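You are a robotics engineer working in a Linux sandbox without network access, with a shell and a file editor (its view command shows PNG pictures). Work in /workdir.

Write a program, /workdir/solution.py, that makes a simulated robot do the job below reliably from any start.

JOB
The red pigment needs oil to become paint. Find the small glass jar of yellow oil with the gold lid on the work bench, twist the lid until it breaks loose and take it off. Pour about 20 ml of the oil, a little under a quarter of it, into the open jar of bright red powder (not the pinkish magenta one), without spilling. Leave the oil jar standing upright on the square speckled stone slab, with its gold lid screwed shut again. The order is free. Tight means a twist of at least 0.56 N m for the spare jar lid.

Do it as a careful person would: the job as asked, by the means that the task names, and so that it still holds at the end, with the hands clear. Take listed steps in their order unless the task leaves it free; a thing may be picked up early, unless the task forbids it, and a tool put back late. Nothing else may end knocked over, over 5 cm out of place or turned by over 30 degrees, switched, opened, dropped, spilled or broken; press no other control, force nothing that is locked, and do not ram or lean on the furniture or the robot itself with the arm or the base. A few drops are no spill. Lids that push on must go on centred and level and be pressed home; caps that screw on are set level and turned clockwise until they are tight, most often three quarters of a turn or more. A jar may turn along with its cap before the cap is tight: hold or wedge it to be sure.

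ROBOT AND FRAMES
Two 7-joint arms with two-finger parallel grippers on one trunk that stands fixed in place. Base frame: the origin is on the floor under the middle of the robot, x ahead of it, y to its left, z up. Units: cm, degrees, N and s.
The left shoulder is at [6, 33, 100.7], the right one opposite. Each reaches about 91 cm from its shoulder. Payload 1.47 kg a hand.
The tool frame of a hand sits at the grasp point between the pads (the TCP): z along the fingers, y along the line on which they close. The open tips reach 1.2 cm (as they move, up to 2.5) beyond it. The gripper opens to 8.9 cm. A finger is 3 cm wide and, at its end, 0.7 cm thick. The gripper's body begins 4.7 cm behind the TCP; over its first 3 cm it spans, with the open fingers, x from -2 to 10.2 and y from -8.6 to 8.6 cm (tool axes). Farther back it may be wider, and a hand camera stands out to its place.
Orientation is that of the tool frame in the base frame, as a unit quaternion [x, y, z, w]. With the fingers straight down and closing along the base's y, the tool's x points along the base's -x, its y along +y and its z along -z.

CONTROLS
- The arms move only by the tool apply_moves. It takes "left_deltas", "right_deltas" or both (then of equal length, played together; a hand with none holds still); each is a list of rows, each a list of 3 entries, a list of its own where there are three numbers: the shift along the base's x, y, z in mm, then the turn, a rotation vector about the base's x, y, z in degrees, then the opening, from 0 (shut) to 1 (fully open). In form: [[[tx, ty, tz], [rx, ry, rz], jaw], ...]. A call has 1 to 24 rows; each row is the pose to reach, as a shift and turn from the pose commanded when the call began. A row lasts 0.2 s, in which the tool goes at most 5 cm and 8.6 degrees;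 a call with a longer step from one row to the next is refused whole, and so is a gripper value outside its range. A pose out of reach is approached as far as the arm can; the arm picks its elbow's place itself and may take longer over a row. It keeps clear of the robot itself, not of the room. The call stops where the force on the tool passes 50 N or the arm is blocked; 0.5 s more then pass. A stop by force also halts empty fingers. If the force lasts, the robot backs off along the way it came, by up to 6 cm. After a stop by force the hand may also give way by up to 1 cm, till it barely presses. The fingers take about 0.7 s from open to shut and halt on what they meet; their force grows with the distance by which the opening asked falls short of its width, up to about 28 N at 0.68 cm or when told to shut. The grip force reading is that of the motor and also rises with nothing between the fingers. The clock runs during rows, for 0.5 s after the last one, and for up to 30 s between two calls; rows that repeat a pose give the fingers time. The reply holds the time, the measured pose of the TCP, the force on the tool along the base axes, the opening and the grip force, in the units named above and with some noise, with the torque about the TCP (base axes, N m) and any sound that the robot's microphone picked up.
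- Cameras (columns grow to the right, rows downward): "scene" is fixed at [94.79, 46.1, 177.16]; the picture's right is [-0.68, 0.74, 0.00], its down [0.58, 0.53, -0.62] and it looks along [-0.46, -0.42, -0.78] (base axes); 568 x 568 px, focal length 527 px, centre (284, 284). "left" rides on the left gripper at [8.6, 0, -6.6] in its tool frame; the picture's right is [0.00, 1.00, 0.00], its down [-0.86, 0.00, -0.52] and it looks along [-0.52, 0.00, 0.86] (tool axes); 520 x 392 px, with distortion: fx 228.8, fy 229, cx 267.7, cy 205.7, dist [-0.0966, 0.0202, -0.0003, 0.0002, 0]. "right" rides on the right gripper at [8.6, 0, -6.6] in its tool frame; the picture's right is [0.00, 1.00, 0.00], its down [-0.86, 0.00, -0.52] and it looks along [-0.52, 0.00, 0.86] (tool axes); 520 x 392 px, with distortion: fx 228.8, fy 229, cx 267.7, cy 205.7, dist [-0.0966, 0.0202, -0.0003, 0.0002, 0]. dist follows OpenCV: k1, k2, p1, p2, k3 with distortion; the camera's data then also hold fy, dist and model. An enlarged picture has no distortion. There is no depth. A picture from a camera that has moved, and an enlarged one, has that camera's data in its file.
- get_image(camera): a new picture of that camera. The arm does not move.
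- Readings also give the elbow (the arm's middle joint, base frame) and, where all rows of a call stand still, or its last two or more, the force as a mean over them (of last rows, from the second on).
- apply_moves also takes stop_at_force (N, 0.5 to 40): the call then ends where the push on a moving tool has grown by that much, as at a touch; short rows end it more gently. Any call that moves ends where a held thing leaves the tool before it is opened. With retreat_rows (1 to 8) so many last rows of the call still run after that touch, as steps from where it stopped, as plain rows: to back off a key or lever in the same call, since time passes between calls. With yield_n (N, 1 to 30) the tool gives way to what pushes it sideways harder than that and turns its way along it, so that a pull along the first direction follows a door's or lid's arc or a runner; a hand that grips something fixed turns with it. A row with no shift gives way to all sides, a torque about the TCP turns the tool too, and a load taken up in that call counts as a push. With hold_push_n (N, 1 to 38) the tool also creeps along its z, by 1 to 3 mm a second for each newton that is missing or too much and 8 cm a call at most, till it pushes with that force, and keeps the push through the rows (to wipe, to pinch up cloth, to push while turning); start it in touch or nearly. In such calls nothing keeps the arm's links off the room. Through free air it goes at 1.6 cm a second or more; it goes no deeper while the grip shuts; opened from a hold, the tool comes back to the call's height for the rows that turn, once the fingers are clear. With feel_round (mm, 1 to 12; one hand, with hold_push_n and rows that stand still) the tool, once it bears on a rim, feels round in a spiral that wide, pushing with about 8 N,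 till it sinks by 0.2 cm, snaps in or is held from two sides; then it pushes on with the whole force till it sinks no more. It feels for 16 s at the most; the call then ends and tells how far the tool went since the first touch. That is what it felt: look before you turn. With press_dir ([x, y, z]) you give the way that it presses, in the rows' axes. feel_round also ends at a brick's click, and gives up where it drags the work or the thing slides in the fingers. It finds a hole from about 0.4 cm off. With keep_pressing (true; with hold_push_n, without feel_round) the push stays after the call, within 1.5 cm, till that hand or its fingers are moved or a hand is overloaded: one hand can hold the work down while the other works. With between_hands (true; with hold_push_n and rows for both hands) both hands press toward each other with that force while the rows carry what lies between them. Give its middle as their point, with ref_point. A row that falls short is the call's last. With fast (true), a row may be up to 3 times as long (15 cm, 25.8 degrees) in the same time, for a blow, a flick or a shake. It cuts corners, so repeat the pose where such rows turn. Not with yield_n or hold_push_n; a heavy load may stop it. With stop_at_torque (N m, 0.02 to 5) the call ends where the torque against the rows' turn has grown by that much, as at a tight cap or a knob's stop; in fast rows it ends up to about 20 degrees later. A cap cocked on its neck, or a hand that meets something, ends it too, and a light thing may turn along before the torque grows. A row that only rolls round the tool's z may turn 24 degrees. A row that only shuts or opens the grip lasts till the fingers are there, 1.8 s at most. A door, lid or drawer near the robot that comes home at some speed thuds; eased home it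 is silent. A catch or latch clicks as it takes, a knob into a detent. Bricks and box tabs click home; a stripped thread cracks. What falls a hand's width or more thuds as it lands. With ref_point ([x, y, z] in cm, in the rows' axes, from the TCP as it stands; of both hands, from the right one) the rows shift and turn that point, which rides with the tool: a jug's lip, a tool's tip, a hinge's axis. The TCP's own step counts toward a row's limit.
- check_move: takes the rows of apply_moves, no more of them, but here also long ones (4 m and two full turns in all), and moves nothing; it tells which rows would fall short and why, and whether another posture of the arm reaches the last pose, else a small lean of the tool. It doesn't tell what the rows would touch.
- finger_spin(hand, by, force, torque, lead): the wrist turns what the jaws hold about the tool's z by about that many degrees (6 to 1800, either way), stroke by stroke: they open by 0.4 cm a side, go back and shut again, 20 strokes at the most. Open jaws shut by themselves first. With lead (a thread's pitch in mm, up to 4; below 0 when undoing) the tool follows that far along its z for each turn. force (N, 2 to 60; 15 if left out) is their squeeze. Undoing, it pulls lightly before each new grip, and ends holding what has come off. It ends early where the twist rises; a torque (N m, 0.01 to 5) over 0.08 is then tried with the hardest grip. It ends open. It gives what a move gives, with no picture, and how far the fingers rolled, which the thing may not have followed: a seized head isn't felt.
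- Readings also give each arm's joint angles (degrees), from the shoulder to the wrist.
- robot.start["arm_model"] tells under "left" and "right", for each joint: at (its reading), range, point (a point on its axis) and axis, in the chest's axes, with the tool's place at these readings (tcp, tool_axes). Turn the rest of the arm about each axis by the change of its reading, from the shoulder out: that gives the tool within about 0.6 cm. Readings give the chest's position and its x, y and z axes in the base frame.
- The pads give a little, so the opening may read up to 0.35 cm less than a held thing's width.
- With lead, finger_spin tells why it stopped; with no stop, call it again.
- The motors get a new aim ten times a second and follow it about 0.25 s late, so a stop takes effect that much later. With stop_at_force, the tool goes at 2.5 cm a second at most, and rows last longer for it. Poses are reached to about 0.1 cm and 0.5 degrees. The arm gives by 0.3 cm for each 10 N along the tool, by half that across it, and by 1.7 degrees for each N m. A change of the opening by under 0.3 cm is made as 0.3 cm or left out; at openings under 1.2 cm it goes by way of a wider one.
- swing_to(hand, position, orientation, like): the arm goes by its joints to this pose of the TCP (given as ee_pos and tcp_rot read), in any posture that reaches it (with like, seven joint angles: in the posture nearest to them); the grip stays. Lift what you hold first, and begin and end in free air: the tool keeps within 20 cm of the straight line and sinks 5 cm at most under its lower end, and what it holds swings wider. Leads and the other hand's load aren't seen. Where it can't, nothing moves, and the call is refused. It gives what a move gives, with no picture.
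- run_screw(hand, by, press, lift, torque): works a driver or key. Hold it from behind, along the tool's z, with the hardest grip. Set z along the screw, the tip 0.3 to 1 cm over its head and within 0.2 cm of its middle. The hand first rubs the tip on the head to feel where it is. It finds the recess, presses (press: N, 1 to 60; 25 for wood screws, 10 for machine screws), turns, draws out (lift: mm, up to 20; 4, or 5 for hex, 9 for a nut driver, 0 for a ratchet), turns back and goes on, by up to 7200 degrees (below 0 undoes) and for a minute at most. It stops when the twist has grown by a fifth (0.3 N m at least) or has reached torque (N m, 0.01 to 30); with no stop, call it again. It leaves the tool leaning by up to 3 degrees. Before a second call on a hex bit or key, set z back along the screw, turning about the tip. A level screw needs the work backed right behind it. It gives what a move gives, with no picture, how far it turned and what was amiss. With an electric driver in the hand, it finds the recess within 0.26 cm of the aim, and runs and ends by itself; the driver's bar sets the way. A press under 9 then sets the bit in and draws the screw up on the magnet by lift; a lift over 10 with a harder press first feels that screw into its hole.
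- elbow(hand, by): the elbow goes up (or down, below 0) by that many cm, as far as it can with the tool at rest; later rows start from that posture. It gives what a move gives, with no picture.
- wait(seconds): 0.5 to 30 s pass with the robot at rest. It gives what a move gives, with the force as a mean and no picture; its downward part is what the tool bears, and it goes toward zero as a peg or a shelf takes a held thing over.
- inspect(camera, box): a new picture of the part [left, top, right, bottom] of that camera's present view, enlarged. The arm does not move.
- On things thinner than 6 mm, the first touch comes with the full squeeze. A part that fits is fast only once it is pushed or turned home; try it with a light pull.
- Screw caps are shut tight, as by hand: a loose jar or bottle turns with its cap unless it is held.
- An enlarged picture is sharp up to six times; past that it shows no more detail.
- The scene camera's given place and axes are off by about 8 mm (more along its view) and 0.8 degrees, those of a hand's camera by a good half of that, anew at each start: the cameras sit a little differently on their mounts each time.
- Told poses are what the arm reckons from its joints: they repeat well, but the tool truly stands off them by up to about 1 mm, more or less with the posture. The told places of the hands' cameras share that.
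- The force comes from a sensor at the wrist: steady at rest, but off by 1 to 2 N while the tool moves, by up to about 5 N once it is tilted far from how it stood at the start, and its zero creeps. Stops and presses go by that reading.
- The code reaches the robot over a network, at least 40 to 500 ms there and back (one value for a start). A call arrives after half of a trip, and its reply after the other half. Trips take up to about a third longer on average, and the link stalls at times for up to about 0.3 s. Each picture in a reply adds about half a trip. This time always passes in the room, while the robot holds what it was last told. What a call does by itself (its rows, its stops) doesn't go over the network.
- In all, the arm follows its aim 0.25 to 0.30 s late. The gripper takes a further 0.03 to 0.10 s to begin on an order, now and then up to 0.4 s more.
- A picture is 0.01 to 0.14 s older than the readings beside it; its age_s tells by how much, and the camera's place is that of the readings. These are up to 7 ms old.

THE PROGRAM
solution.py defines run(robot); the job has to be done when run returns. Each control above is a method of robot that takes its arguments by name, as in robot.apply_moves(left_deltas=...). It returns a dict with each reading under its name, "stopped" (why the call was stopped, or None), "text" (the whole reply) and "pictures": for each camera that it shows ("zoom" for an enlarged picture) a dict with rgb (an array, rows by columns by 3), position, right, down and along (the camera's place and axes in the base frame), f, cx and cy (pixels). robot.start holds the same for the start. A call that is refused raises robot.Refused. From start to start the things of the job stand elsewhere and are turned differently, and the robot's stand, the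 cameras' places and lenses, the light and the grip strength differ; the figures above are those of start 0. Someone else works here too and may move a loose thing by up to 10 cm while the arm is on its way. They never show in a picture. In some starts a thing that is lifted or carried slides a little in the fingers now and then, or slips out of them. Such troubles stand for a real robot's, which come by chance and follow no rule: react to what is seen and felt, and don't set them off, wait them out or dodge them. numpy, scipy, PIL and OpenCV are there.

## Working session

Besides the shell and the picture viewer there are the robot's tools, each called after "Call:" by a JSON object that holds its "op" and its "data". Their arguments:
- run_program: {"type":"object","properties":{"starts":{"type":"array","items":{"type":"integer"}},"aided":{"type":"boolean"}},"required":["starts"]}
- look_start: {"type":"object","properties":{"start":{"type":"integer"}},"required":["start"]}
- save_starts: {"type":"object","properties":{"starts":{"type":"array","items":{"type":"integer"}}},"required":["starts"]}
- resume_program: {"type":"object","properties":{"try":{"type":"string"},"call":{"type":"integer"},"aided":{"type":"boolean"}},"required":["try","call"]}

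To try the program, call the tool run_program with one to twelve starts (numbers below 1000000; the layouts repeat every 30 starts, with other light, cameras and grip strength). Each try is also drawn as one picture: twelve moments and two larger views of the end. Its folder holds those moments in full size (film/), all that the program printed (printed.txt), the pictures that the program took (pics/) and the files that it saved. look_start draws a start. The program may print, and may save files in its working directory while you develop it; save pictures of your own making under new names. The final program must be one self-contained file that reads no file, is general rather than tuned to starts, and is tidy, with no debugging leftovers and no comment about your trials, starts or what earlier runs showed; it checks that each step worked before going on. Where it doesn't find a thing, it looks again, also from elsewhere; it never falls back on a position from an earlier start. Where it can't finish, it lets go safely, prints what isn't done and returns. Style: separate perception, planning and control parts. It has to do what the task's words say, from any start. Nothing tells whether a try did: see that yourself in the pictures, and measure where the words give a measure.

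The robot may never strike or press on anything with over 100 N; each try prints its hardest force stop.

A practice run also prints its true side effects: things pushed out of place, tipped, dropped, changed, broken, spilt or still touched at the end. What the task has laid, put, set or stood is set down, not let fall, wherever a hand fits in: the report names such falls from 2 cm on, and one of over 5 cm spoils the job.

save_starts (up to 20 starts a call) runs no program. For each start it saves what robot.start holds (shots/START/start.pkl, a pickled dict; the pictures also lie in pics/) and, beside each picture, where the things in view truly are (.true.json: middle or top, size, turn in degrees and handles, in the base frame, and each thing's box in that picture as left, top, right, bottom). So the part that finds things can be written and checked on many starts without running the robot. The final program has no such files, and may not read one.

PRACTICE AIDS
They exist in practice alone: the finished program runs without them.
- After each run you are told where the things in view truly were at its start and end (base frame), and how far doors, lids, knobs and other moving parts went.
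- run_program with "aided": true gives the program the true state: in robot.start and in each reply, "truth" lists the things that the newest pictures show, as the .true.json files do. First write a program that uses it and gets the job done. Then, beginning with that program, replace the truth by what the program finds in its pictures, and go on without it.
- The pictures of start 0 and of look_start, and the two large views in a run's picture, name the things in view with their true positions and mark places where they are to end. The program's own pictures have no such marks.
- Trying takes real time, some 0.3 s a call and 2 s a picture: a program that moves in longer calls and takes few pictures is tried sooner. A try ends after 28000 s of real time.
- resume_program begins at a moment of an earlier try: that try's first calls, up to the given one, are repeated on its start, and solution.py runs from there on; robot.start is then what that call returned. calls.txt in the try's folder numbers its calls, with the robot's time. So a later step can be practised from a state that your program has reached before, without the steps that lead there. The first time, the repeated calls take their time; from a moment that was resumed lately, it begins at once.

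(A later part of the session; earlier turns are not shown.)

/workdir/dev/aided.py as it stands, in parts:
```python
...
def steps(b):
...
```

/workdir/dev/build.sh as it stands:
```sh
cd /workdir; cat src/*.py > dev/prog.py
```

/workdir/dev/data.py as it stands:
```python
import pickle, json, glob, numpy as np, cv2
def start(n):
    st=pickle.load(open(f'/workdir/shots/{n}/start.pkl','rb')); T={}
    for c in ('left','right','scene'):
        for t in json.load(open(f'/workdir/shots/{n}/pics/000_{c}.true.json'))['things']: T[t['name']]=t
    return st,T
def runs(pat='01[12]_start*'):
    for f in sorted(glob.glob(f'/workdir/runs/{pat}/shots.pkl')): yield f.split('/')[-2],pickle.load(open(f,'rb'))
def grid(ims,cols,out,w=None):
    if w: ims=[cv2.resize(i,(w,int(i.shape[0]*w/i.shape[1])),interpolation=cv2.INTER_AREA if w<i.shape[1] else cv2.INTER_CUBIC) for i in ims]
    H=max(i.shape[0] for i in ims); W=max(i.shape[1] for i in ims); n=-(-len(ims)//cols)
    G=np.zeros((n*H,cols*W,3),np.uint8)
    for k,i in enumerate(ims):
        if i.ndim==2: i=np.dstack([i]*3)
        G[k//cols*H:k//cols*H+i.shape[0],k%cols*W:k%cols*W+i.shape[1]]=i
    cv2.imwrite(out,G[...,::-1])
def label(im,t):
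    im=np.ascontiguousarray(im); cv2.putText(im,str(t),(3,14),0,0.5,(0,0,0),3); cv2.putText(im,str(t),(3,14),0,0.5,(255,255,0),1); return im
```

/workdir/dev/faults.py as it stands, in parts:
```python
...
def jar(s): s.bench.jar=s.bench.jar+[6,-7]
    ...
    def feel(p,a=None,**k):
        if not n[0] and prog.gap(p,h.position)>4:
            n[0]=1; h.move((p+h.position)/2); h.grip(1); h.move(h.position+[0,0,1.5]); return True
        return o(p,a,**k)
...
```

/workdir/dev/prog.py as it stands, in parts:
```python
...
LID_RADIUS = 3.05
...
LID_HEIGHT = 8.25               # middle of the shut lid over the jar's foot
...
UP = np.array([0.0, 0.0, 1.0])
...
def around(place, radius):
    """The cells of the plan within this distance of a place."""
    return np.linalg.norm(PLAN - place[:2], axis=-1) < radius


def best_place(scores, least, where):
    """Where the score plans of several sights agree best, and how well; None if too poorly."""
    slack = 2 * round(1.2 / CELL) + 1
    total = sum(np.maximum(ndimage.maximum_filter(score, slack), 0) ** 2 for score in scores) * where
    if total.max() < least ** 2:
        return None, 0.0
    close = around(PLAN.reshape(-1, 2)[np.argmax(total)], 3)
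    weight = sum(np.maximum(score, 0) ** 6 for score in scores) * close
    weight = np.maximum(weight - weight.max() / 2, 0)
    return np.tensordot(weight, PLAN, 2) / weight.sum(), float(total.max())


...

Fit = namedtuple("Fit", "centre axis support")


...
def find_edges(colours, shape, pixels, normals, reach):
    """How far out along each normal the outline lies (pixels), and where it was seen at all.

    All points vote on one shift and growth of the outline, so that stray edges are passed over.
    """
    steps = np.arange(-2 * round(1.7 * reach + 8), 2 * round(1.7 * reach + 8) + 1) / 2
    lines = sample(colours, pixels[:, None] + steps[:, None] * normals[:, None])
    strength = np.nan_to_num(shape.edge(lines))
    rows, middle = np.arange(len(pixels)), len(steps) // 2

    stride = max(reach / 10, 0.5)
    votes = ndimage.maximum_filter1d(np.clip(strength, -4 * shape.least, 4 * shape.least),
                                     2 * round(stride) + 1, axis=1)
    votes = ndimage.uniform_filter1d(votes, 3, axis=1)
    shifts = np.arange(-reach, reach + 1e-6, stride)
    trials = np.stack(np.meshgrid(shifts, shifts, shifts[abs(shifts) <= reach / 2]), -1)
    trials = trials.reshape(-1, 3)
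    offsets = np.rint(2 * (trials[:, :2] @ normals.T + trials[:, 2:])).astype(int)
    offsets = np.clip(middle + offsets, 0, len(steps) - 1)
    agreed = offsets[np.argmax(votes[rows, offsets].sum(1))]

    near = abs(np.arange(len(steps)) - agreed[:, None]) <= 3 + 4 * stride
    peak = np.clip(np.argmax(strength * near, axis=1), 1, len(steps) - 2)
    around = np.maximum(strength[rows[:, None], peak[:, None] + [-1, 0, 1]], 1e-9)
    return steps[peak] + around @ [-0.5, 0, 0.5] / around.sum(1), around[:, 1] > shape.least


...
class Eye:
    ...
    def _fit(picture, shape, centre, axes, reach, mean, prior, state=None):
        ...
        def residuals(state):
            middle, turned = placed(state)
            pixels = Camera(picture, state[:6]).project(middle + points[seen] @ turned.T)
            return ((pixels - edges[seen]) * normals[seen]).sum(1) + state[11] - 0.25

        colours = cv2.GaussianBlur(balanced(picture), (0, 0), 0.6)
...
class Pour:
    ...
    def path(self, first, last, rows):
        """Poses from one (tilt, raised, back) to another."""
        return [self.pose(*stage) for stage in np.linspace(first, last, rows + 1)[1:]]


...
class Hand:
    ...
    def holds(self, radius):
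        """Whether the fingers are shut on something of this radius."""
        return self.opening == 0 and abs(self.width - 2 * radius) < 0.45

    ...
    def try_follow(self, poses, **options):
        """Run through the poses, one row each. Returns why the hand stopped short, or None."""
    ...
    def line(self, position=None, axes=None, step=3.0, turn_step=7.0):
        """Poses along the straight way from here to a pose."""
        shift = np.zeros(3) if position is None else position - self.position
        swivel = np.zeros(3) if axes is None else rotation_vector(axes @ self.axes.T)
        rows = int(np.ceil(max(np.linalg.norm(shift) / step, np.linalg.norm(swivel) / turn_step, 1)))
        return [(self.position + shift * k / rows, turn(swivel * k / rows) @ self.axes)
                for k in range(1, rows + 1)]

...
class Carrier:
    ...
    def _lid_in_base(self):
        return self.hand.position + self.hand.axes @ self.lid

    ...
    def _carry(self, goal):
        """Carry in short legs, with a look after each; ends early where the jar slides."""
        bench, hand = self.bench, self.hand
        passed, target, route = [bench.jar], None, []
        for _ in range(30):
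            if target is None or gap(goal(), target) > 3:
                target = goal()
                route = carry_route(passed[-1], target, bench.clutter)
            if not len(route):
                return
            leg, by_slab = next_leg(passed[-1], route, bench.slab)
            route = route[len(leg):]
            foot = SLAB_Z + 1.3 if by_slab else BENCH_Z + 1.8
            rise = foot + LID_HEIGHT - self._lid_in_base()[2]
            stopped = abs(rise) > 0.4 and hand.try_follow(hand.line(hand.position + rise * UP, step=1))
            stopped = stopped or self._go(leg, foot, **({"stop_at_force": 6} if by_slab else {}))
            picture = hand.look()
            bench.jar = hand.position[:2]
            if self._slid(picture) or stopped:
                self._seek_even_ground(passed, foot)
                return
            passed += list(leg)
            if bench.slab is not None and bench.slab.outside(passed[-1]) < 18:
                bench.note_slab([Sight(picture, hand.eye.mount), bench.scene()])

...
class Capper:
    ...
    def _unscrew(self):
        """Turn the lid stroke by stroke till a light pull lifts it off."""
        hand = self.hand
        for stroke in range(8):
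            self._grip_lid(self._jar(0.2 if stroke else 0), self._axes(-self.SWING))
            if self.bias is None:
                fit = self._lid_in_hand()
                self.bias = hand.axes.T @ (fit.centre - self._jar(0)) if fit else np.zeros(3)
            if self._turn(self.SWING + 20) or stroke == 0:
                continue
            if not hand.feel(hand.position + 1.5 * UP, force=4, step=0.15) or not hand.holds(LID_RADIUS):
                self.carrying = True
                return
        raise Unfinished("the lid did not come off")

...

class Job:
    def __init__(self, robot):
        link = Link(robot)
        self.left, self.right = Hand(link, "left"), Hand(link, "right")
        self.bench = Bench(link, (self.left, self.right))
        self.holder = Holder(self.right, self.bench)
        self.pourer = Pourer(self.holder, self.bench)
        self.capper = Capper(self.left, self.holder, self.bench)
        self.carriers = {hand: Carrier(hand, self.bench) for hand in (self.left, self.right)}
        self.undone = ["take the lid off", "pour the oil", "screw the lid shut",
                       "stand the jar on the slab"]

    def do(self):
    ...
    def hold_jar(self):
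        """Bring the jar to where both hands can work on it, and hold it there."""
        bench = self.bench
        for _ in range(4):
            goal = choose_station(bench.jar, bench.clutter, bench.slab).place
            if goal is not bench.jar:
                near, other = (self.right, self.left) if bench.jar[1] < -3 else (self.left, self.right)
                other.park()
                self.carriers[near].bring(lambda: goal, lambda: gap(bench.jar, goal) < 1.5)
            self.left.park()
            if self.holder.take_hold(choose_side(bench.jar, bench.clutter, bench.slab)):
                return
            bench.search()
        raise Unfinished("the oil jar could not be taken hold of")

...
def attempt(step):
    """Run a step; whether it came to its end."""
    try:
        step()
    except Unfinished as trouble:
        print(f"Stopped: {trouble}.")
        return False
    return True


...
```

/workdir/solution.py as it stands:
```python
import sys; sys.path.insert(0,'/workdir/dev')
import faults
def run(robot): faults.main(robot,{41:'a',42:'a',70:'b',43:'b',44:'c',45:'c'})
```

```bash
cd /workdir && cp solution.py dev/wrapper_faults.py && cat > /tmp/e.py <<'E'
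import sys; sys.path.insert(0,'/workdir/dev'); from ed import *
sub(B,'''    total = sum(np.maximum(ndimage.maximum_filter(score, slack), 0) ** 2 for score in scores) * where
''','''    peaks = [np.maximum(ndimage.maximum_filter(score, slack), 0) for score in scores]
    total = sum(peak ** 2 for peak in peaks) * where
''')
sub(H,'''        rows = int(np.ceil(max(np.linalg.norm(shift) / step, np.linalg.norm(swivel) / turn_step, 1)))
''','''        steps = max(np.linalg.norm(shift) / step, np.linalg.norm(swivel) / turn_step, 1)
        rows = int(np.ceil(steps))
''')
sub(F,'''            rise = foot + LID_HEIGHT - self._lid_in_base()[2]
            stopped = abs(rise) > 0.4 and hand.try_follow(hand.line(hand.position + rise * UP, step=1))
''','''            rise = foot + LID_HEIGHT - self._lid_in_base()[2]
            lift = hand.line(hand.position + rise * UP, step=1)
            stopped = abs(rise) > 0.4 and hand.try_follow(lift)
''')
sub(F,'''            if not hand.feel(hand.position + 1.5 * UP, force=4, step=0.15) or not hand.holds(LID_RADIUS):
''','''            held_back = hand.feel(hand.position + 1.5 * UP, force=4, step=0.15)
            if not held_back or not hand.holds(LID_RADIUS):
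''')
sub(F,'''                near, other = (self.right, self.left) if bench.jar[1] < -3 else (self.left, self.right)
''','''                near = self.right if bench.jar[1] < -3 else self.left
                other = self.left if near is self.right else self.right
''')
sub(C,'''    around = np.maximum(strength[rows[:, None], peak[:, None] + [-1, 0, 1]], 1e-9)
    return steps[peak] + around @ [-0.5, 0, 0.5] / around.sum(1), around[:, 1] > shape.least
''','''    crest = np.maximum(strength[rows[:, None], peak[:, None] + [-1, 0, 1]], 1e-9)
    return steps[peak] + crest @ [-0.5, 0, 0.5] / crest.sum(1), crest[:, 1] > shape.least
''')
sub(C,'''            return ((pixels - edges[seen]) * normals[seen]).sum(1) + state[11] - 0.25
''','''            return ((pixels - edges[seen]) * normals[seen]).sum(1) + state[11] - EDGE_BIAS
''')
sub(C,'''Fit = namedtuple("Fit", "centre axis support")
''','''EDGE_BIAS = 0.25    # pixels by which an edge shows inside the true outline

Fit = namedtuple("Fit", "centre axis support")
''')
sub(F,'''    except Unfinished as trouble:
''','''    except (Unfinished, ValueError, cv2.error) as trouble:
''')
sub(F,'''    """Run a step; whether it came to its end."""''','''    """Run a step; whether it came to its end. A picture that cannot be read also ends it."""''')
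sub(F,'''class Job:
''','''class Job:
    """The steps in their order, and which of them are still to do."""

''')
E
python /tmp/e.py; sh dev/build.sh; cat src/*.py > solution.py; awk 'length>100{print FILENAME":"FNR": "length": "$0}' solution.py; python -c "import solution; print('ok')"; grep -n "#" solution.py | grep -v "=====" | cut -c1-130; grep -n -i "truth\|open(\|pickle\|start [0-9]" solution.py
```

```text
ok
15:# Measures of the things
23:JAR_BORE = 3.08                 # inner radius of the oil jar's body
26:LID_HALF = 0.52                 # half of the lid's own height
27:LID_HEIGHT = 8.25               # middle of the shut lid over the jar's foot
40:# Geometry
90:# Perception: pictures and colours
154:# Perception: finding things on a plan of the bench
175:        if "dist" in picture:       # the last rows of a hand's picture show the gripper itself
330:# Perception: exact places from outlines
356:# A body of revolution: its rings (radius, height), the cue for its outline, the least strength
357:# of that cue, the scatter of the outline in cm, and whether it is of clear glass.
363:# How far a thing may be from where it is expected: along x, y, z (cm), about x, y (degrees).
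371:EDGE_BIAS = 0.25    # pixels by which an edge shows inside the true outline
391:    if shape.glass:         # only the far side of a glass rim stands out
561:# Planning
570:# Joint angles near which the arms stay clear of their limits in each kind of grasp.
574:TOP_PITCH, TOP_GRASP_HEIGHT = 75.0, 6.1                 # carrying the shut jar from above
575:HOLD_PITCH, HOLD_HEIGHT, HOLD_SHORT = 8.0, 4.7, 0.8     # holding it from the side
576:LID_GRASP_ABOVE = 1.55                                  # the TCP over the middle of the lid
578:# Where both hands can work on the jar, and from which sides the holder can come.
581:AFTER_RUN = 0.07    # the thick oil sinks this much further when tipped again to the same tilt
726:    # Stages on the way in, as arguments of pose(). At LOOK the camera sees the whole red jar.
748:# Control: the hands
895:# Control: what stands where
975:# Control: carrying the shut jar
983:        self.lid = None         # the lid's middle in the tool frame while the jar is held
1151:# Control: holding the jar and pouring
1157:    LOW = 1.2       # the open jar travels this close over the bench, so that it cannot fall far
1162:        self.jar = None         # where the jar stands, as this hand sees it
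1163:        self.mouth = None       # the middle of the jar's mouth in the tool frame
1164:        self.engaged = False    # whether the fingers are round the jar
1315:# Control: pouring
1436:# Control: the lid
1442:    SWING = 45.0            # degrees to either side; more would bring it to the holder's camera
1449:        self.offset = np.zeros(2)   # the jar's place for this hand less that for the holder
1450:        self.bias = None            # what a fit of the lid between the fingers is off by
1451:        self.lid = None             # the middle of the lid where it was last laid down
1653:# The job
1711:        lag = 0.0           # how much higher the level stays than the tilt alone would have it
```

Call:
{"op": "run_program", "data": {"starts": [106,107,108,109,110,111,112,114,115,116,117,118]}}

```text
start 106: the program ran to its end; ended at 305 s after 228 calls; force stops 0; side effects: none; picture: runs/023_start106/film.png
truly, at the start (base frame, cm): spare jar middle [41.0, -6.9, 90.3], turned 57.0 degrees; red pigment jar middle [68.2, -18.3, 91.7], turned -90.0 degrees; granite grinding slab middle [66.5, 33.5, 87.0], turned -87.0 degrees; spare jar lid middle [41.0, -6.9, 94.3], turned 57.0 degrees
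truly, at the end (base frame, cm): spare jar middle [66.3, 32.1, 92.3], turned 102.0 degrees; red pigment jar middle [68.2, -18.3, 91.7], turned -90.0 degrees; granite grinding slab middle [66.5, 33.5, 87.0], turned -87.0 degrees; spare jar lid middle [66.3, 32.1, 96.3], turned 159.0 degrees; pigment spoon middle [65.0, 17.5, 86.7], turned 5.0 degrees; porcelain muller middle [58.5, 51.0, 91.1], turned -90.0 degrees; right hot plate heat dial middle [84.8, 22.5, 90.3], turned to 210.0 degrees (shut 210.0, open 0.0); left hot plate heat dial middle [84.8, 42.5, 90.3], turned to 210.0 degrees (shut 210.0, open 0.0); dish of linseed oil middle [69.5, 51.5, 87.5], turned -90.0 degrees; water bath pan middle [92.7, 38.1, 97.6], turned -140.0 degrees; weighing dish middle [45.0, 49.0, 87.5], turned -90.0 degrees; open empty jar middle [80.5, 58.0, 90.3], turned -90.0 degrees; hot plate middle [97.5, 32.5, 90.2], turned -90.0 degrees; navy jar lid middle [68.4, 3.1, 86.5], turned -90.0 degrees; blue-stained jar lid middle [75.5, 2.4, 86.5], turned 90.0 degrees; white tissue middle [64.7, -32.4, 86.1], its own corners [[61.8, -25.0, 86.1], [57.7, -36.2, 86.0], [67.5, -39.8, 86.0], [71.6, -28.6, 86.2]], 100% lying open
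truly, parts that move: right hot plate heat dial turns from 210 (shut) to 0 (open) degrees: 210 at the start, 210 to 210 on the way, 210 at the end; left hot plate heat dial turns from 210 (shut) to 0 (open) degrees: 210 at the start, 210 to 210 on the way, 210 at the end
Poured 19.4 ml of oil so far.
All steps are done.

start 107: the program ran to its end; ended at 304 s after 240 calls; force stops 0; side effects: none; picture: runs/023_start107/film.png
truly, at the start (base frame, cm): spare jar middle [39.2, -31.9, 90.3], turned 14.0 degrees; red pigment jar middle [73.2, -23.3, 91.7], turned -90.0 degrees; granite grinding slab middle [71.5, 28.5, 87.0], turned -87.0 degrees; spare jar lid middle [39.2, -31.9, 94.3], turned 14.0 degrees
truly, at the end (base frame, cm): spare jar middle [71.2, 28.1, 92.3], turned 95.0 degrees; red pigment jar middle [73.2, -23.3, 91.7], turned -90.0 degrees; granite grinding slab middle [71.5, 28.5, 87.0], turned -87.0 degrees; spare jar lid middle [71.2, 28.1, 96.3], turned 144.0 degrees; porcelain muller middle [63.5, 46.0, 91.1], turned -90.0 degrees; pigment spoon middle [70.0, 12.5, 86.7], turned 5.0 degrees; left hot plate heat dial middle [89.9, 37.5, 90.3], turned to 210.0 degrees (shut 210.0, open 0.0); dish of linseed oil middle [74.5, 46.5, 87.5], turned -90.0 degrees; right hot plate heat dial middle [89.9, 17.5, 90.3], turned to 210.0 degrees (shut 210.0, open 0.0); water bath pan middle [97.7, 33.0, 97.6], turned -140.0 degrees; weighing dish middle [50.0, 44.0, 87.5], turned -90.0 degrees; open empty jar middle [85.5, 53.0, 90.3], turned -90.0 degrees; hot plate middle [102.5, 27.5, 90.2], turned -90.0 degrees; navy jar lid middle [73.4, -1.9, 86.5], turned -90.0 degrees; blue-stained jar lid middle [80.5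, -2.6, 86.5], turned 90.0 degrees; mug of ochre chips middle [73.0, 65.0, 90.0], turned 110.0 degrees
truly, parts that move: right hot plate heat dial turns from 210 (shut) to 0 (open) degrees: 210 at the start, 210 to 210 on the way, 210 at the end; left hot plate heat dial turns from 210 (shut) to 0 (open) degrees: 210 at the start, 210 to 210 on the way, 210 at the end
Poured 19.5 ml of oil so far.
All steps are done.

start 108: the program ran to its end; ended at 274 s after 188 calls; force stops 0; side effects: none; picture: runs/023_start108/film.png
truly, at the start (base frame, cm): spare jar middle [44.8, -2.6, 90.3], turned -22.0 degrees; red pigment jar middle [68.2, -28.3, 91.7], turned -90.0 degrees; granite grinding slab middle [66.5, 23.5, 87.0], turned -87.0 degrees; spare jar lid middle [44.8, -2.6, 94.3], turned -22.0 degrees; weighing dish middle [45.0, 39.0, 87.5], turned -90.0 degrees
truly, at the end (base frame, cm): spare jar middle [66.1, 22.4, 92.3], turned 9.0 degrees; red pigment jar middle [68.2, -28.3, 91.7], turned -90.0 degrees; granite grinding slab middle [66.5, 23.5, 87.0], turned -87.0 degrees; spare jar lid middle [66.1, 22.4, 96.3], turned 64.0 degrees; pigment spoon middle [65.0, 7.5, 86.7], turned 5.0 degrees; porcelain muller middle [58.5, 41.0, 91.1], turned -90.0 degrees; right hot plate heat dial middle [84.9, 12.5, 90.3], turned to 210.0 degrees (shut 210.0, open 0.0); left hot plate heat dial middle [84.9, 32.5, 90.3], turned to 210.0 degrees (shut 210.0, open 0.0); dish of linseed oil middle [69.5, 41.5, 87.5], turned -90.0 degrees; water bath pan middle [92.7, 28.0, 97.6], turned -140.0 degrees; weighing dish middle [45.0, 39.0, 87.5], turned -90.0 degrees; open empty jar middle [80.5, 48.0, 90.3], turned -90.0 degrees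; hot plate middle [97.5, 22.5, 90.2], turned -90.0 degrees; navy jar lid middle [68.4, -6.9, 86.5], turned -90.0 degrees; blue-stained jar lid middle [75.5, -7.6, 86.5], turned 90.0 degrees; mug of ochre chips middle [68.0, 60.0, 90.0], turned 110.0 degrees
truly, parts that move: right hot plate heat dial turns from 210 (shut) to 0 (open) degrees: 210 at the start, 210 to 210 on the way, 210 at the end; left hot plate heat dial turns from 210 (shut) to 0 (open) degrees: 210 at the start, 210 to 210 on the way, 210 at the end
Poured 20.9 ml of oil so far.
All steps are done.

start 109: the program ran to its end; ended at 350 s after 205 calls; force stops 0; side effects: none; picture: runs/023_start109/film.png
truly, at the start (base frame, cm): spare jar middle [49.6, -16.1, 90.3], turned -42.0 degrees; red pigment jar middle [73.2, -23.3, 91.7], turned -90.0 degrees; granite grinding slab middle [63.4, 26.5, 87.0], turned -2.0 degrees; spare jar lid middle [49.6, -16.1, 94.3], turned -42.0 degrees
truly, at the end (base frame, cm): spare jar middle [63.7, 26.7, 92.3], turned 16.0 degrees; red pigment jar middle [73.2, -23.3, 91.7], turned -90.0 degrees; granite grinding slab middle [63.4, 26.5, 87.0], turned -2.0 degrees; spare jar lid middle [63.7, 26.7, 96.3], turned 79.0 degrees; porcelain muller middle [63.5, 46.0, 91.1], turned -90.0 degrees; pigment spoon middle [70.0, 12.5, 86.7], turned 5.0 degrees; weighing dish middle [50.0, 44.0, 87.5], turned -90.0 degrees; dish of linseed oil middle [74.5, 46.5, 87.5], turned -90.0 degrees; right hot plate heat dial middle [89.8, 17.5, 90.3], turned to 210.0 degrees (shut 210.0, open 0.0); left hot plate heat dial middle [89.8, 37.5, 90.3], turned to 210.0 degrees (shut 210.0, open 0.0); navy jar lid middle [73.4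, -1.9, 86.5], turned -90.0 degrees; open empty jar middle [85.5, 53.0, 90.3], turned -90.0 degrees; water bath pan middle [97.7, 33.1, 97.6], turned -140.0 degrees; blue-stained jar lid middle [80.5, -2.6, 86.5], turned 90.0 degrees; mortar middle [48.6, 61.0, 90.5], turned -60.0 degrees; pestle middle [45.7, 62.9, 95.4], turned -34.0 degrees
truly, parts that move: right hot plate heat dial turns from 210 (shut) to 0 (open) degrees: 210 at the start, 210 to 210 on the way, 210 at the end; left hot plate heat dial turns from 210 (shut) to 0 (open) degrees: 210 at the start, 210 to 210 on the way, 210 at the end
Poured 22.2 ml of oil so far.
All steps are done.

start 110: the program ran to its end; ended at 350 s after 219 calls; force stops 0; side effects: none; picture: runs/023_start110/film.png
truly, at the start (base frame, cm): spare jar middle [37.5, -26.3, 90.3], turned 153.0 degrees; red pigment jar middle [68.2, -28.3, 91.7], turned -90.0 degrees; granite grinding slab middle [60.1, 21.6, 87.0], turned -178.0 degrees; spare jar lid middle [37.5, -26.3, 94.3], turned 153.0 degrees
truly, at the end (base frame, cm): spare jar middle [61.0, 21.8, 92.3], turned -152.0 degrees; red pigment jar middle [68.2, -28.3, 91.7], turned -90.0 degrees; granite grinding slab middle [60.1, 21.6, 87.0], turned -178.0 degrees; spare jar lid middle [61.0, 21.8, 96.3], turned -83.0 degrees; porcelain muller middle [58.5, 41.0, 91.1], turned -90.0 degrees; pigment spoon middle [65.0, 7.5, 86.7], turned 5.0 degrees; dish of linseed oil middle [69.5, 41.5, 87.5], turned -90.0 degrees; right hot plate heat dial middle [84.9, 12.5, 90.3], turned to 210.0 degrees (shut 210.0, open 0.0); left hot plate heat dial middle [84.9, 32.5, 90.3], turned to 210.0 degrees (shut 210.0, open 0.0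); weighing dish middle [45.0, 39.0, 87.5], turned -90.0 degrees; navy jar lid middle [68.4, -6.9, 86.5], turned -90.0 degrees; water bath pan middle [92.7, 28.0, 97.6], turned -140.0 degrees; open empty jar middle [80.5, 48.0, 90.3], turned -90.0 degrees; blue-stained jar lid middle [75.5, -7.6, 86.5], turned 90.0 degrees; hot plate middle [97.5, 22.5, 90.2], turned -90.0 degrees; lilac tissue middle [64.9, -40.3, 86.0], its own corners [[62.7, -32.6, 86.0], [57.6, -43.5, 86.0], [67.1, -47.9, 86.0], [72.2, -37.1, 86.0]], 100% lying open
truly, parts that move: right hot plate heat dial turns from 210 (shut) to 0 (open) degrees: 210 at the start, 210 to 210 on the way, 210 at the end; left hot plate heat dial turns from 210 (shut) to 0 (open) degrees: 210 at the start, 210 to 210 on the way, 210 at the end
Poured 18.3 ml of oil so far.
All steps are done.

start 111: the program ran to its end; ended at 288 s after 218 calls; force stops 0; side effects: none; picture: runs/023_start111/film.png
truly, at the start (base frame, cm): spare jar middle [51.4, -31.2, 90.3], turned -34.0 degrees; red pigment jar middle [73.2, -18.3, 91.7], turned -90.0 degrees; granite grinding slab middle [69.0, 33.7, 87.0], turned -173.0 degrees; spare jar lid middle [51.4, -31.2, 94.3], turned -34.0 degrees
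truly, at the end (base frame, cm): spare jar middle [69.6, 36.4, 92.3], turned 44.0 degrees; red pigment jar middle [73.2, -18.3, 91.7], turned -90.0 degrees; granite grinding slab middle [69.0, 33.7, 87.0], turned -173.0 degrees; spare jar lid middle [69.6, 36.4, 96.3], turned 110.0 degrees; porcelain muller middle [63.5, 51.0, 91.1], turned -90.0 degrees; dish of linseed oil middle [74.5, 51.5, 87.5], turned -90.0 degrees; left hot plate heat dial middle [89.9, 42.5, 90.3], turned to 210.0 degrees (shut 210.0, open 0.0); pigment spoon middle [70.0, 17.5, 86.7], turned 5.0 degrees; right hot plate heat dial middle [89.9, 22.5, 90.3], turned to 210.0 degrees (shut 210.0, open 0.0); weighing dish middle [50.0, 49.0, 87.5], turned -90.0 degrees; open empty jar middle [85.5, 58.0, 90.3], turned -90.0 degrees; water bath pan middle [97.7, 38.0, 97.6], turned -140.0 degrees; hot plate middle [102.5, 32.5, 90.2], turned -90.0 degrees; mug of ochre chips middle [73.0, 70.0, 90.0], turned 110.0 degrees; navy jar lid middle [73.4, 3.1, 86.5], turned -90.0 degrees; mortar middle [48.6, 66.0, 90.5], turned -60.0 degrees
truly, parts that move: right hot plate heat dial turns from 210 (shut) to 0 (open) degrees: 210 at the start, 210 to 210 on the way, 210 at the end; left hot plate heat dial turns from 210 (shut) to 0 (open) degrees: 210 at the start, 210 to 210 on the way, 210 at the end
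Poured 20.3 ml of oil so far.
All steps are done.

start 112: the program ran to its end; ended at 339 s after 229 calls; force stops 0; side effects: none; picture: runs/023_start112/film.png
truly, at the start (base frame, cm): spare jar middle [48.3, 6.5, 90.3], turned -129.0 degrees; red pigment jar middle [57.1, -25.2, 91.7], turned 172.0 degrees; granite grinding slab middle [61.5, 26.8, 87.0], turned -96.0 degrees; spare jar lid middle [48.3, 6.5, 94.3], turned -129.0 degrees
truly, at the end (base frame, cm): spare jar middle [61.4, 26.7, 92.3], turned -110.0 degrees; red pigment jar middle [57.1, -25.2, 91.7], turned 172.0 degrees; granite grinding slab middle [61.5, 26.8, 87.0], turned -96.0 degrees; spare jar lid middle [61.4, 26.7, 96.3], turned -52.0 degrees; porcelain muller middle [63.5, 46.0, 91.1], turned -90.0 degrees; pigment spoon middle [70.0, 12.5, 86.7], turned 5.0 degrees; weighing dish middle [50.0, 44.0, 87.5], turned -90.0 degrees; dish of linseed oil middle [74.5, 46.5, 87.5], turned -90.0 degrees; right hot plate heat dial middle [89.9, 17.5, 90.3], turned to 210.0 degrees (shut 210.0, open 0.0); navy jar lid middle [73.4, -1.9, 86.5], turned -90.0 degrees; open empty jar middle [85.5, 53.0, 90.3], turned -90.0 degrees; mortar middle [48.6, 61.0, 90.5], turned -60.0 degrees; pestle middle [45.7, 62.9, 95.4], turned -34.0 degrees; blue-stained jar lid middle [80.5, -2.6, 86.5], turned 90.0 degrees
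truly, parts that move: right hot plate heat dial turns from 210 (shut) to 0 (open) degrees: 210 at the start, 210 to 210 on the way, 210 at the end
Poured 20.6 ml of oil so far.
All steps are done.

start 114: the program ran to its end; ended at 321 s after 216 calls; force stops 0; side effects: none; picture: runs/023_start114/film.png
truly, at the start (base frame, cm): spare jar middle [53.7, -16.0, 90.3], turned -26.0 degrees; red pigment jar middle [68.2, -28.3, 91.7], turned -90.0 degrees; granite grinding slab middle [71.8, 24.4, 87.0], turned 85.0 degrees; spare jar lid middle [53.7, -16.0, 94.3], turned -26.0 degrees
truly, at the end (base frame, cm): spare jar middle [72.0, 25.3, 92.3], turned 24.0 degrees; red pigment jar middle [68.2, -28.3, 91.7], turned -90.0 degrees; granite grinding slab middle [71.8, 24.4, 87.0], turned 85.0 degrees; spare jar lid middle [72.0, 25.3, 96.3], turned 88.0 degrees; left hot plate heat dial middle [84.9, 32.5, 90.3], turned to 210.0 degrees (shut 210.0, open 0.0); porcelain muller middle [58.5, 41.0, 91.1], turned -90.0 degrees; dish of linseed oil middle [69.5, 41.5, 87.5], turned -90.0 degrees; right hot plate heat dial middle [84.9, 12.5, 90.3], turned to 210.0 degrees (shut 210.0, open 0.0); water bath pan middle [92.7, 28.0, 97.6], turned -140.0 degrees; pigment spoon middle [65.0, 7.5, 86.7], turned 5.0 degrees; open empty jar middle [80.5, 48.0, 90.3], turned -90.0 degrees; hot plate middle [97.5, 22.5, 90.2], turned -90.0 degrees; weighing dish middle [45.0, 39.0, 87.5], turned -90.0 degrees; mug of ochre chips middle [68.0, 60.0, 90.0], turned 110.0 degrees; navy jar lid middle [68.4, -6.9, 86.5], turned -90.0 degrees; blue-stained jar lid middle [75.5, -7.6, 86.5], turned 90.0 degrees
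truly, parts that move: right hot plate heat dial turns from 210 (shut) to 0 (open) degrees: 210 at the start, 210 to 210 on the way, 210 at the end; left hot plate heat dial turns from 210 (shut) to 0 (open) degrees: 210 at the start, 210 to 210 on the way, 210 at the end
Poured 21.0 ml of oil so far.
All steps are done.

start 115: the program ran to its end; ended at 347 s after 203 calls; force stops 0; side effects: none; picture: runs/023_start115/film.png
truly, at the start (base frame, cm): spare jar middle [53.3, 1.2, 90.3], turned -10.0 degrees; red pigment jar middle [73.2, -28.3, 91.7], turned -90.0 degrees; granite grinding slab middle [74.2, 23.6, 87.0], turned 97.0 degrees; spare jar lid middle [53.3, 1.2, 94.3], turned -10.0 degrees; weighing dish middle [50.0, 39.0, 87.5], turned -90.0 degrees
truly, at the end (base frame, cm): spare jar middle [72.8, 23.2, 92.3], turned 16.0 degrees; red pigment jar middle [73.2, -28.3, 91.7], turned -90.0 degrees; granite grinding slab middle [74.2, 23.6, 87.0], turned 97.0 degrees; spare jar lid middle [72.8, 23.2, 96.3], turned 74.0 degrees; porcelain muller middle [63.5, 41.0, 91.1], turned -90.0 degrees; pigment spoon middle [70.0, 7.5, 86.7], turned 5.0 degrees; dish of linseed oil middle [74.5, 41.5, 87.5], turned -90.0 degrees; left hot plate heat dial middle [89.9, 32.5, 90.3], turned to 210.0 degrees (shut 210.0, open 0.0); right hot plate heat dial middle [89.9, 12.5, 90.3], turned to 210.0 degrees (shut 210.0, open 0.0); weighing dish middle [50.0, 39.0, 87.5], turned -90.0 degrees; water bath pan middle [97.7, 28.0, 97.6], turned -140.0 degrees; open empty jar middle [85.5, 48.0, 90.3], turned -90.0 degrees; hot plate middle [102.5, 22.5, 90.2], turned -90.0 degrees; navy jar lid middle [73.4, -6.9, 86.5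], turned -90.0 degrees; blue-stained jar lid middle [80.5, -7.6, 86.5], turned 90.0 degrees; mug of ochre chips middle [73.0, 60.0, 90.0], turned 110.0 degrees
truly, parts that move: right hot plate heat dial turns from 210 (shut) to 0 (open) degrees: 210 at the start, 210 to 210 on the way, 210 at the end; left hot plate heat dial turns from 210 (shut) to 0 (open) degrees: 210 at the start, 210 to 210 on the way, 210 at the end
Poured 23.2 ml of oil so far.
All steps are done.

start 116: the program ran to its end; ended at 286 s after 198 calls; force stops 0; side effects: none; picture: runs/023_start116/film.png
truly, at the start (base frame, cm): spare jar middle [47.4, 1.1, 90.3], turned -69.0 degrees; red pigment jar middle [73.2, -23.3, 91.7], turned -90.0 degrees; granite grinding slab middle [59.9, 26.9, 87.0], turned 83.0 degrees; spare jar lid middle [47.4, 1.1, 94.3], turned -69.0 degrees
truly, at the end (base frame, cm): spare jar middle [60.0, 26.0, 92.3], turned -34.0 degrees; red pigment jar middle [73.2, -23.3, 91.7], turned -90.0 degrees; granite grinding slab middle [59.9, 26.9, 87.0], turned 83.0 degrees; spare jar lid middle [60.0, 26.0, 96.3], turned 24.0 degrees; porcelain muller middle [63.5, 46.0, 91.1], turned -90.0 degrees; pigment spoon middle [70.0, 12.5, 86.7], turned 5.0 degrees; weighing dish middle [50.0, 44.0, 87.5], turned -90.0 degrees; dish of linseed oil middle [74.5, 46.5, 87.5], turned -90.0 degrees; right hot plate heat dial middle [89.9, 17.5, 90.3], turned to 210.0 degrees (shut 210.0, open 0.0); navy jar lid middle [73.4, -1.9, 86.5], turned -90.0 degrees; mortar middle [48.6, 61.0, 90.5], turned -60.0 degrees; pestle middle [45.7, 62.9, 95.4], turned -34.0 degrees; open empty jar middle [85.5, 53.0, 90.3], turned -90.0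 degrees; blue-stained jar lid middle [80.5, -2.6, 86.5], turned 90.0 degrees; water bath pan middle [97.7, 33.0, 97.6], turned -140.0 degrees
truly, parts that move: right hot plate heat dial turns from 210 (shut) to 0 (open) degrees: 210 at the start, 210 to 210 on the way, 210 at the end
Poured 20.3 ml of oil so far.
All steps are done.

start 117: the program ran to its end; ended at 381 s after 213 calls; force stops 0; side effects: none; picture: runs/023_start117/film.png
truly, at the start (base frame, cm): spare jar middle [45.3, -17.1, 90.3], turned -53.0 degrees; red pigment jar middle [51.6, -37.2, 91.7], turned 80.0 degrees; granite grinding slab middle [59.3, 26.0, 87.0], turned 91.0 degrees; spare jar lid middle [45.3, -17.1, 94.3], turned -53.0 degrees; pigment spoon middle [65.0, 12.5, 86.7], turned 5.0 degrees; navy jar lid middle [68.4, -1.9, 86.5], turned -90.0 degrees
truly, at the end (base frame, cm): spare jar middle [59.7, 25.8, 92.3], turned -8.0 degrees; red pigment jar middle [51.6, -37.2, 91.7], turned 80.0 degrees; granite grinding slab middle [59.3, 26.0, 87.0], turned 91.0 degrees; spare jar lid middle [59.7, 25.8, 96.3], turned 56.0 degrees; pigment spoon middle [65.0, 12.5, 86.7], turned 5.0 degrees; porcelain muller middle [58.5, 46.0, 91.1], turned -90.0 degrees; dish of linseed oil middle [69.5, 46.5, 87.5], turned -90.0 degrees; weighing dish middle [45.0, 44.0, 87.5], turned -90.0 degrees; right hot plate heat dial middle [84.9, 17.5, 90.3], turned to 210.0 degrees (shut 210.0, open 0.0); left hot plate heat dial middle [84.9, 37.5, 90.3], turned to 210.0 degrees (shut 210.0, open 0.0); navy jar lid middle [68.4, -1.9, 86.5], turned -90.0 degrees; water bath pan middle [92.7, 33.0, 97.6], turned -140.0 degrees; open empty jar middle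 [80.5, 53.0, 90.3], turned -90.0 degrees; blue-stained jar lid middle [75.5, -2.6, 86.5], turned 90.0 degrees; white tissue middle [64.7, -37.4, 86.1], its own corners [[61.8, -30.0, 86.1], [57.7, -41.2, 86.0], [67.5, -44.8, 86.0], [71.6, -33.6, 86.2]], 100% lying open; lilac tissue middle [64.9, -35.3, 86.0], its own corners [[62.7, -27.6, 86.0], [57.6, -38.5, 86.0], [67.1, -42.9, 86.0], [72.2, -32.1, 86.0]], 100% lying open
truly, parts that move: right hot plate heat dial turns from 210 (shut) to 0 (open) degrees: 210 at the start, 210 to 210 on the way, 210 at the end; left hot plate heat dial turns from 210 (shut) to 0 (open) degrees: 210 at the start, 210 to 210 on the way, 210 at the end
Poured 20.3 ml of oil so far.
All steps are done.

start 118: the program ran to its end; ended at 303 s after 207 calls; force stops 0; side effects: none; picture: runs/023_start118/film.png
truly, at the start (base frame, cm): spare jar middle [64.6, 3.7, 90.3], turned -20.0 degrees; red pigment jar middle [54.4, -6.5, 91.7], turned 82.0 degrees; granite grinding slab middle [70.1, 34.5, 87.0], turned -86.0 degrees; spare jar lid middle [64.6, 3.7, 94.3], turned -20.0 degrees
truly, at the end (base frame, cm): spare jar middle [68.8, 34.1, 92.3], turned 3.0 degrees; red pigment jar middle [54.4, -6.5, 91.7], turned 82.0 degrees; granite grinding slab middle [70.1, 34.5, 87.0], turned -86.0 degrees; spare jar lid middle [68.8, 34.1, 96.3], turned 68.0 degrees; porcelain muller middle [63.5, 51.0, 91.1], turned -90.0 degrees; pigment spoon middle [70.0, 17.5, 86.7], turned 5.0 degrees; dish of linseed oil middle [74.5, 51.5, 87.5], turned -90.0 degrees; left hot plate heat dial middle [89.9, 42.5, 90.3], turned to 210.0 degrees (shut 210.0, open 0.0); right hot plate heat dial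 middle [89.9, 22.5, 90.3], turned to 210.0 degrees (shut 210.0, open 0.0); weighing dish middle [50.0, 49.0, 87.5], turned -90.0 degrees; water bath pan middle [97.7, 38.0, 97.6], turned -140.0 degrees; open empty jar middle [85.5, 58.0, 90.3], turned -90.0 degrees; navy jar lid middle [73.4, 3.1, 86.5], turned -90.0 degrees; hot plate middle [102.5, 32.5, 90.2], turned -90.0 degrees; mug of ochre chips middle [73.0, 70.0, 90.0], turned 110.0 degrees; blue-stained jar lid middle [80.5, 2.4, 86.5], turned 90.0 degrees
truly, parts that move: right hot plate heat dial turns from 210 (shut) to 0 (open) degrees: 210 at the start, 210 to 210 on the way, 210 at the end; left hot plate heat dial turns from 210 (shut) to 0 (open) degrees: 210 at the start, 210 to 210 on the way, 210 at the end
Poured 18.2 ml of oil so far.
All steps are done.
```

```bash
cd /workdir && ls runs/023_start115/film runs/023_start115/pics | head -150 | tr '\n' ' '; cat runs/023_start115/printed.txt; grep -c . runs/023_start115/calls.txt; grep -v "apply_moves\|get_image" runs/023_start115/calls.txt | tr '\n' ';'
```

```text
runs/023_start115/film: 00_0s.png 01_19s.png 02_46s.png 03_64s.png 04_90s.png 05_116s.png 06_146s.png 07_186s.png 08_234s.png 09_293s.png 10_326s.png 11_347s.png  runs/023_start115/pics: 000_left.json 000_left.png 000_right.json 000_right.png 000_scene.json 000_scene.png 001_scene.json 001_scene.png 002_left.json 002_left.png 003_right.json 003_right.png 007_scene.json 007_scene.png 008_left.json 008_left.png 009_right.json 009_right.png 010_right.json 010_right.png 013_right.json 013_right.png 015_right.json 015_right.png 018_right.json 018_right.png 024_right.json 024_right.png 027_left.json 027_left.png 030_left.json 030_left.png 032_left.json 032_left.png 040_left.json 040_left.png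 060_right.json 060_right.png 062_right.json 062_right.png 063_zoom.json 063_zoom.png 066_right.json 066_right.png 067_zoom.json 067_zoom.png 068_scene.json 068_scene.png 073_right.json 073_right.png 074_zoom.json 074_zoom.png 076_right.json 076_right.png 080_right.json 080_right.png 082_right.json 082_right.png 085_right.json 085_right.png 087_right.json 087_right.png 090_right.json 090_right.png 092_right.json 092_right.png 098_right.json 098_right.png 101_right.json 101_right.png 103_right.json 103_right.png 104_right.json 104_right.png 121_right.json 121_right.png 125_right.json 125_right.png 131_right.json 131_right.png 132_zoom.json 132_zoom.png 133_right.json 133_right.png 137_right.json 137_right.png 139_right.json 139_right.png 142_right.json 142_right.png 144_right.json 144_right.png 146_right.json 146_right.png 150_right.json 150_right.png 152_right.json 152_right.png 153_zoom.json 153_zoom.png 155_right.json 155_right.png 156_zoom.json 156_zoom.png 163_right.json 163_right.png 164_zoom.json 164_zoom.png 165_left.json 165_left.png 175_left.json 175_left.png 194_right.json 194_right.png 201_scene.json 201_scene.png 202_left.json 202_left.png 203_right.json 203_right.png 204_left.json 204_left.png 206_left.json 206_left.png 208_left.json 208_left.png 212_left.json 212_left.png 216_left.json 216_left.png 217_scene.json 217_scene.png 220_left.json 220_left.png 221_scene.json Poured 23.2 ml of oil so far.
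All steps are done.
203
4 6.1 s swing_to;5 9.5 s swing_to;21 36.4 s swing_to;51 89.6 s inspect;54 91.8 s inspect;60 99.7 s inspect;61 100.4 s check_move;76 129.9 s check_move;91 156.0 s wait;93 160.4 s wait;109 183.7 s inspect;127 213.1 s inspect;130 215.3 s inspect;137 224.4 s inspect;168 296.6 s swing_to;169 299.7 s swing_to;
```

```bash
cd /workdir && cat > dev/vv.py <<'E'
import sys; sys.path.insert(0,'/workdir/dev')
from data import *
rd=lambda f: cv2.imread(f)[...,::-1]
ims=[]
for d in sorted(glob.glob('/workdir/runs/023_start*')):
    f=sorted(glob.glob(d+'/film/*.png'))[-1]; im=rd(f); ims.append(label(cv2.resize(im[int(im.shape[0]*.3):,:int(im.shape[1]*.7)],(400,400)),d[-3:]))
grid(ims,4,'/workdir/dev/o.png')
ims=[]
for s in (115,118):
    z=sorted(glob.glob(f'/workdir/runs/023_start{s}/pics/*_zoom.png'))
    for f in (z[0],z[-3]): ims.append(label(rd(f).copy(),f'{s} {f[-12:-4]}'))
    R=[f for f in sorted(glob.glob(f'/workdir/runs/023_start{s}/pics/*_right.png'))]
    t=[f for f in R if abs(json.load(open(f[:-3]+'json'))['right'][2])>.5]
    ims.append(label(rd(t[-1]).copy(),f'{s} {t[-1][-13:-4]}'))
    ims.append(label(rd(R[-1]).copy(),f'{s} {R[-1][-13:-4]}'))
grid(ims,4,'/workdir/dev/o2.png',w=450)
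E
python dev/vv.py
```

```text
(no output)
```

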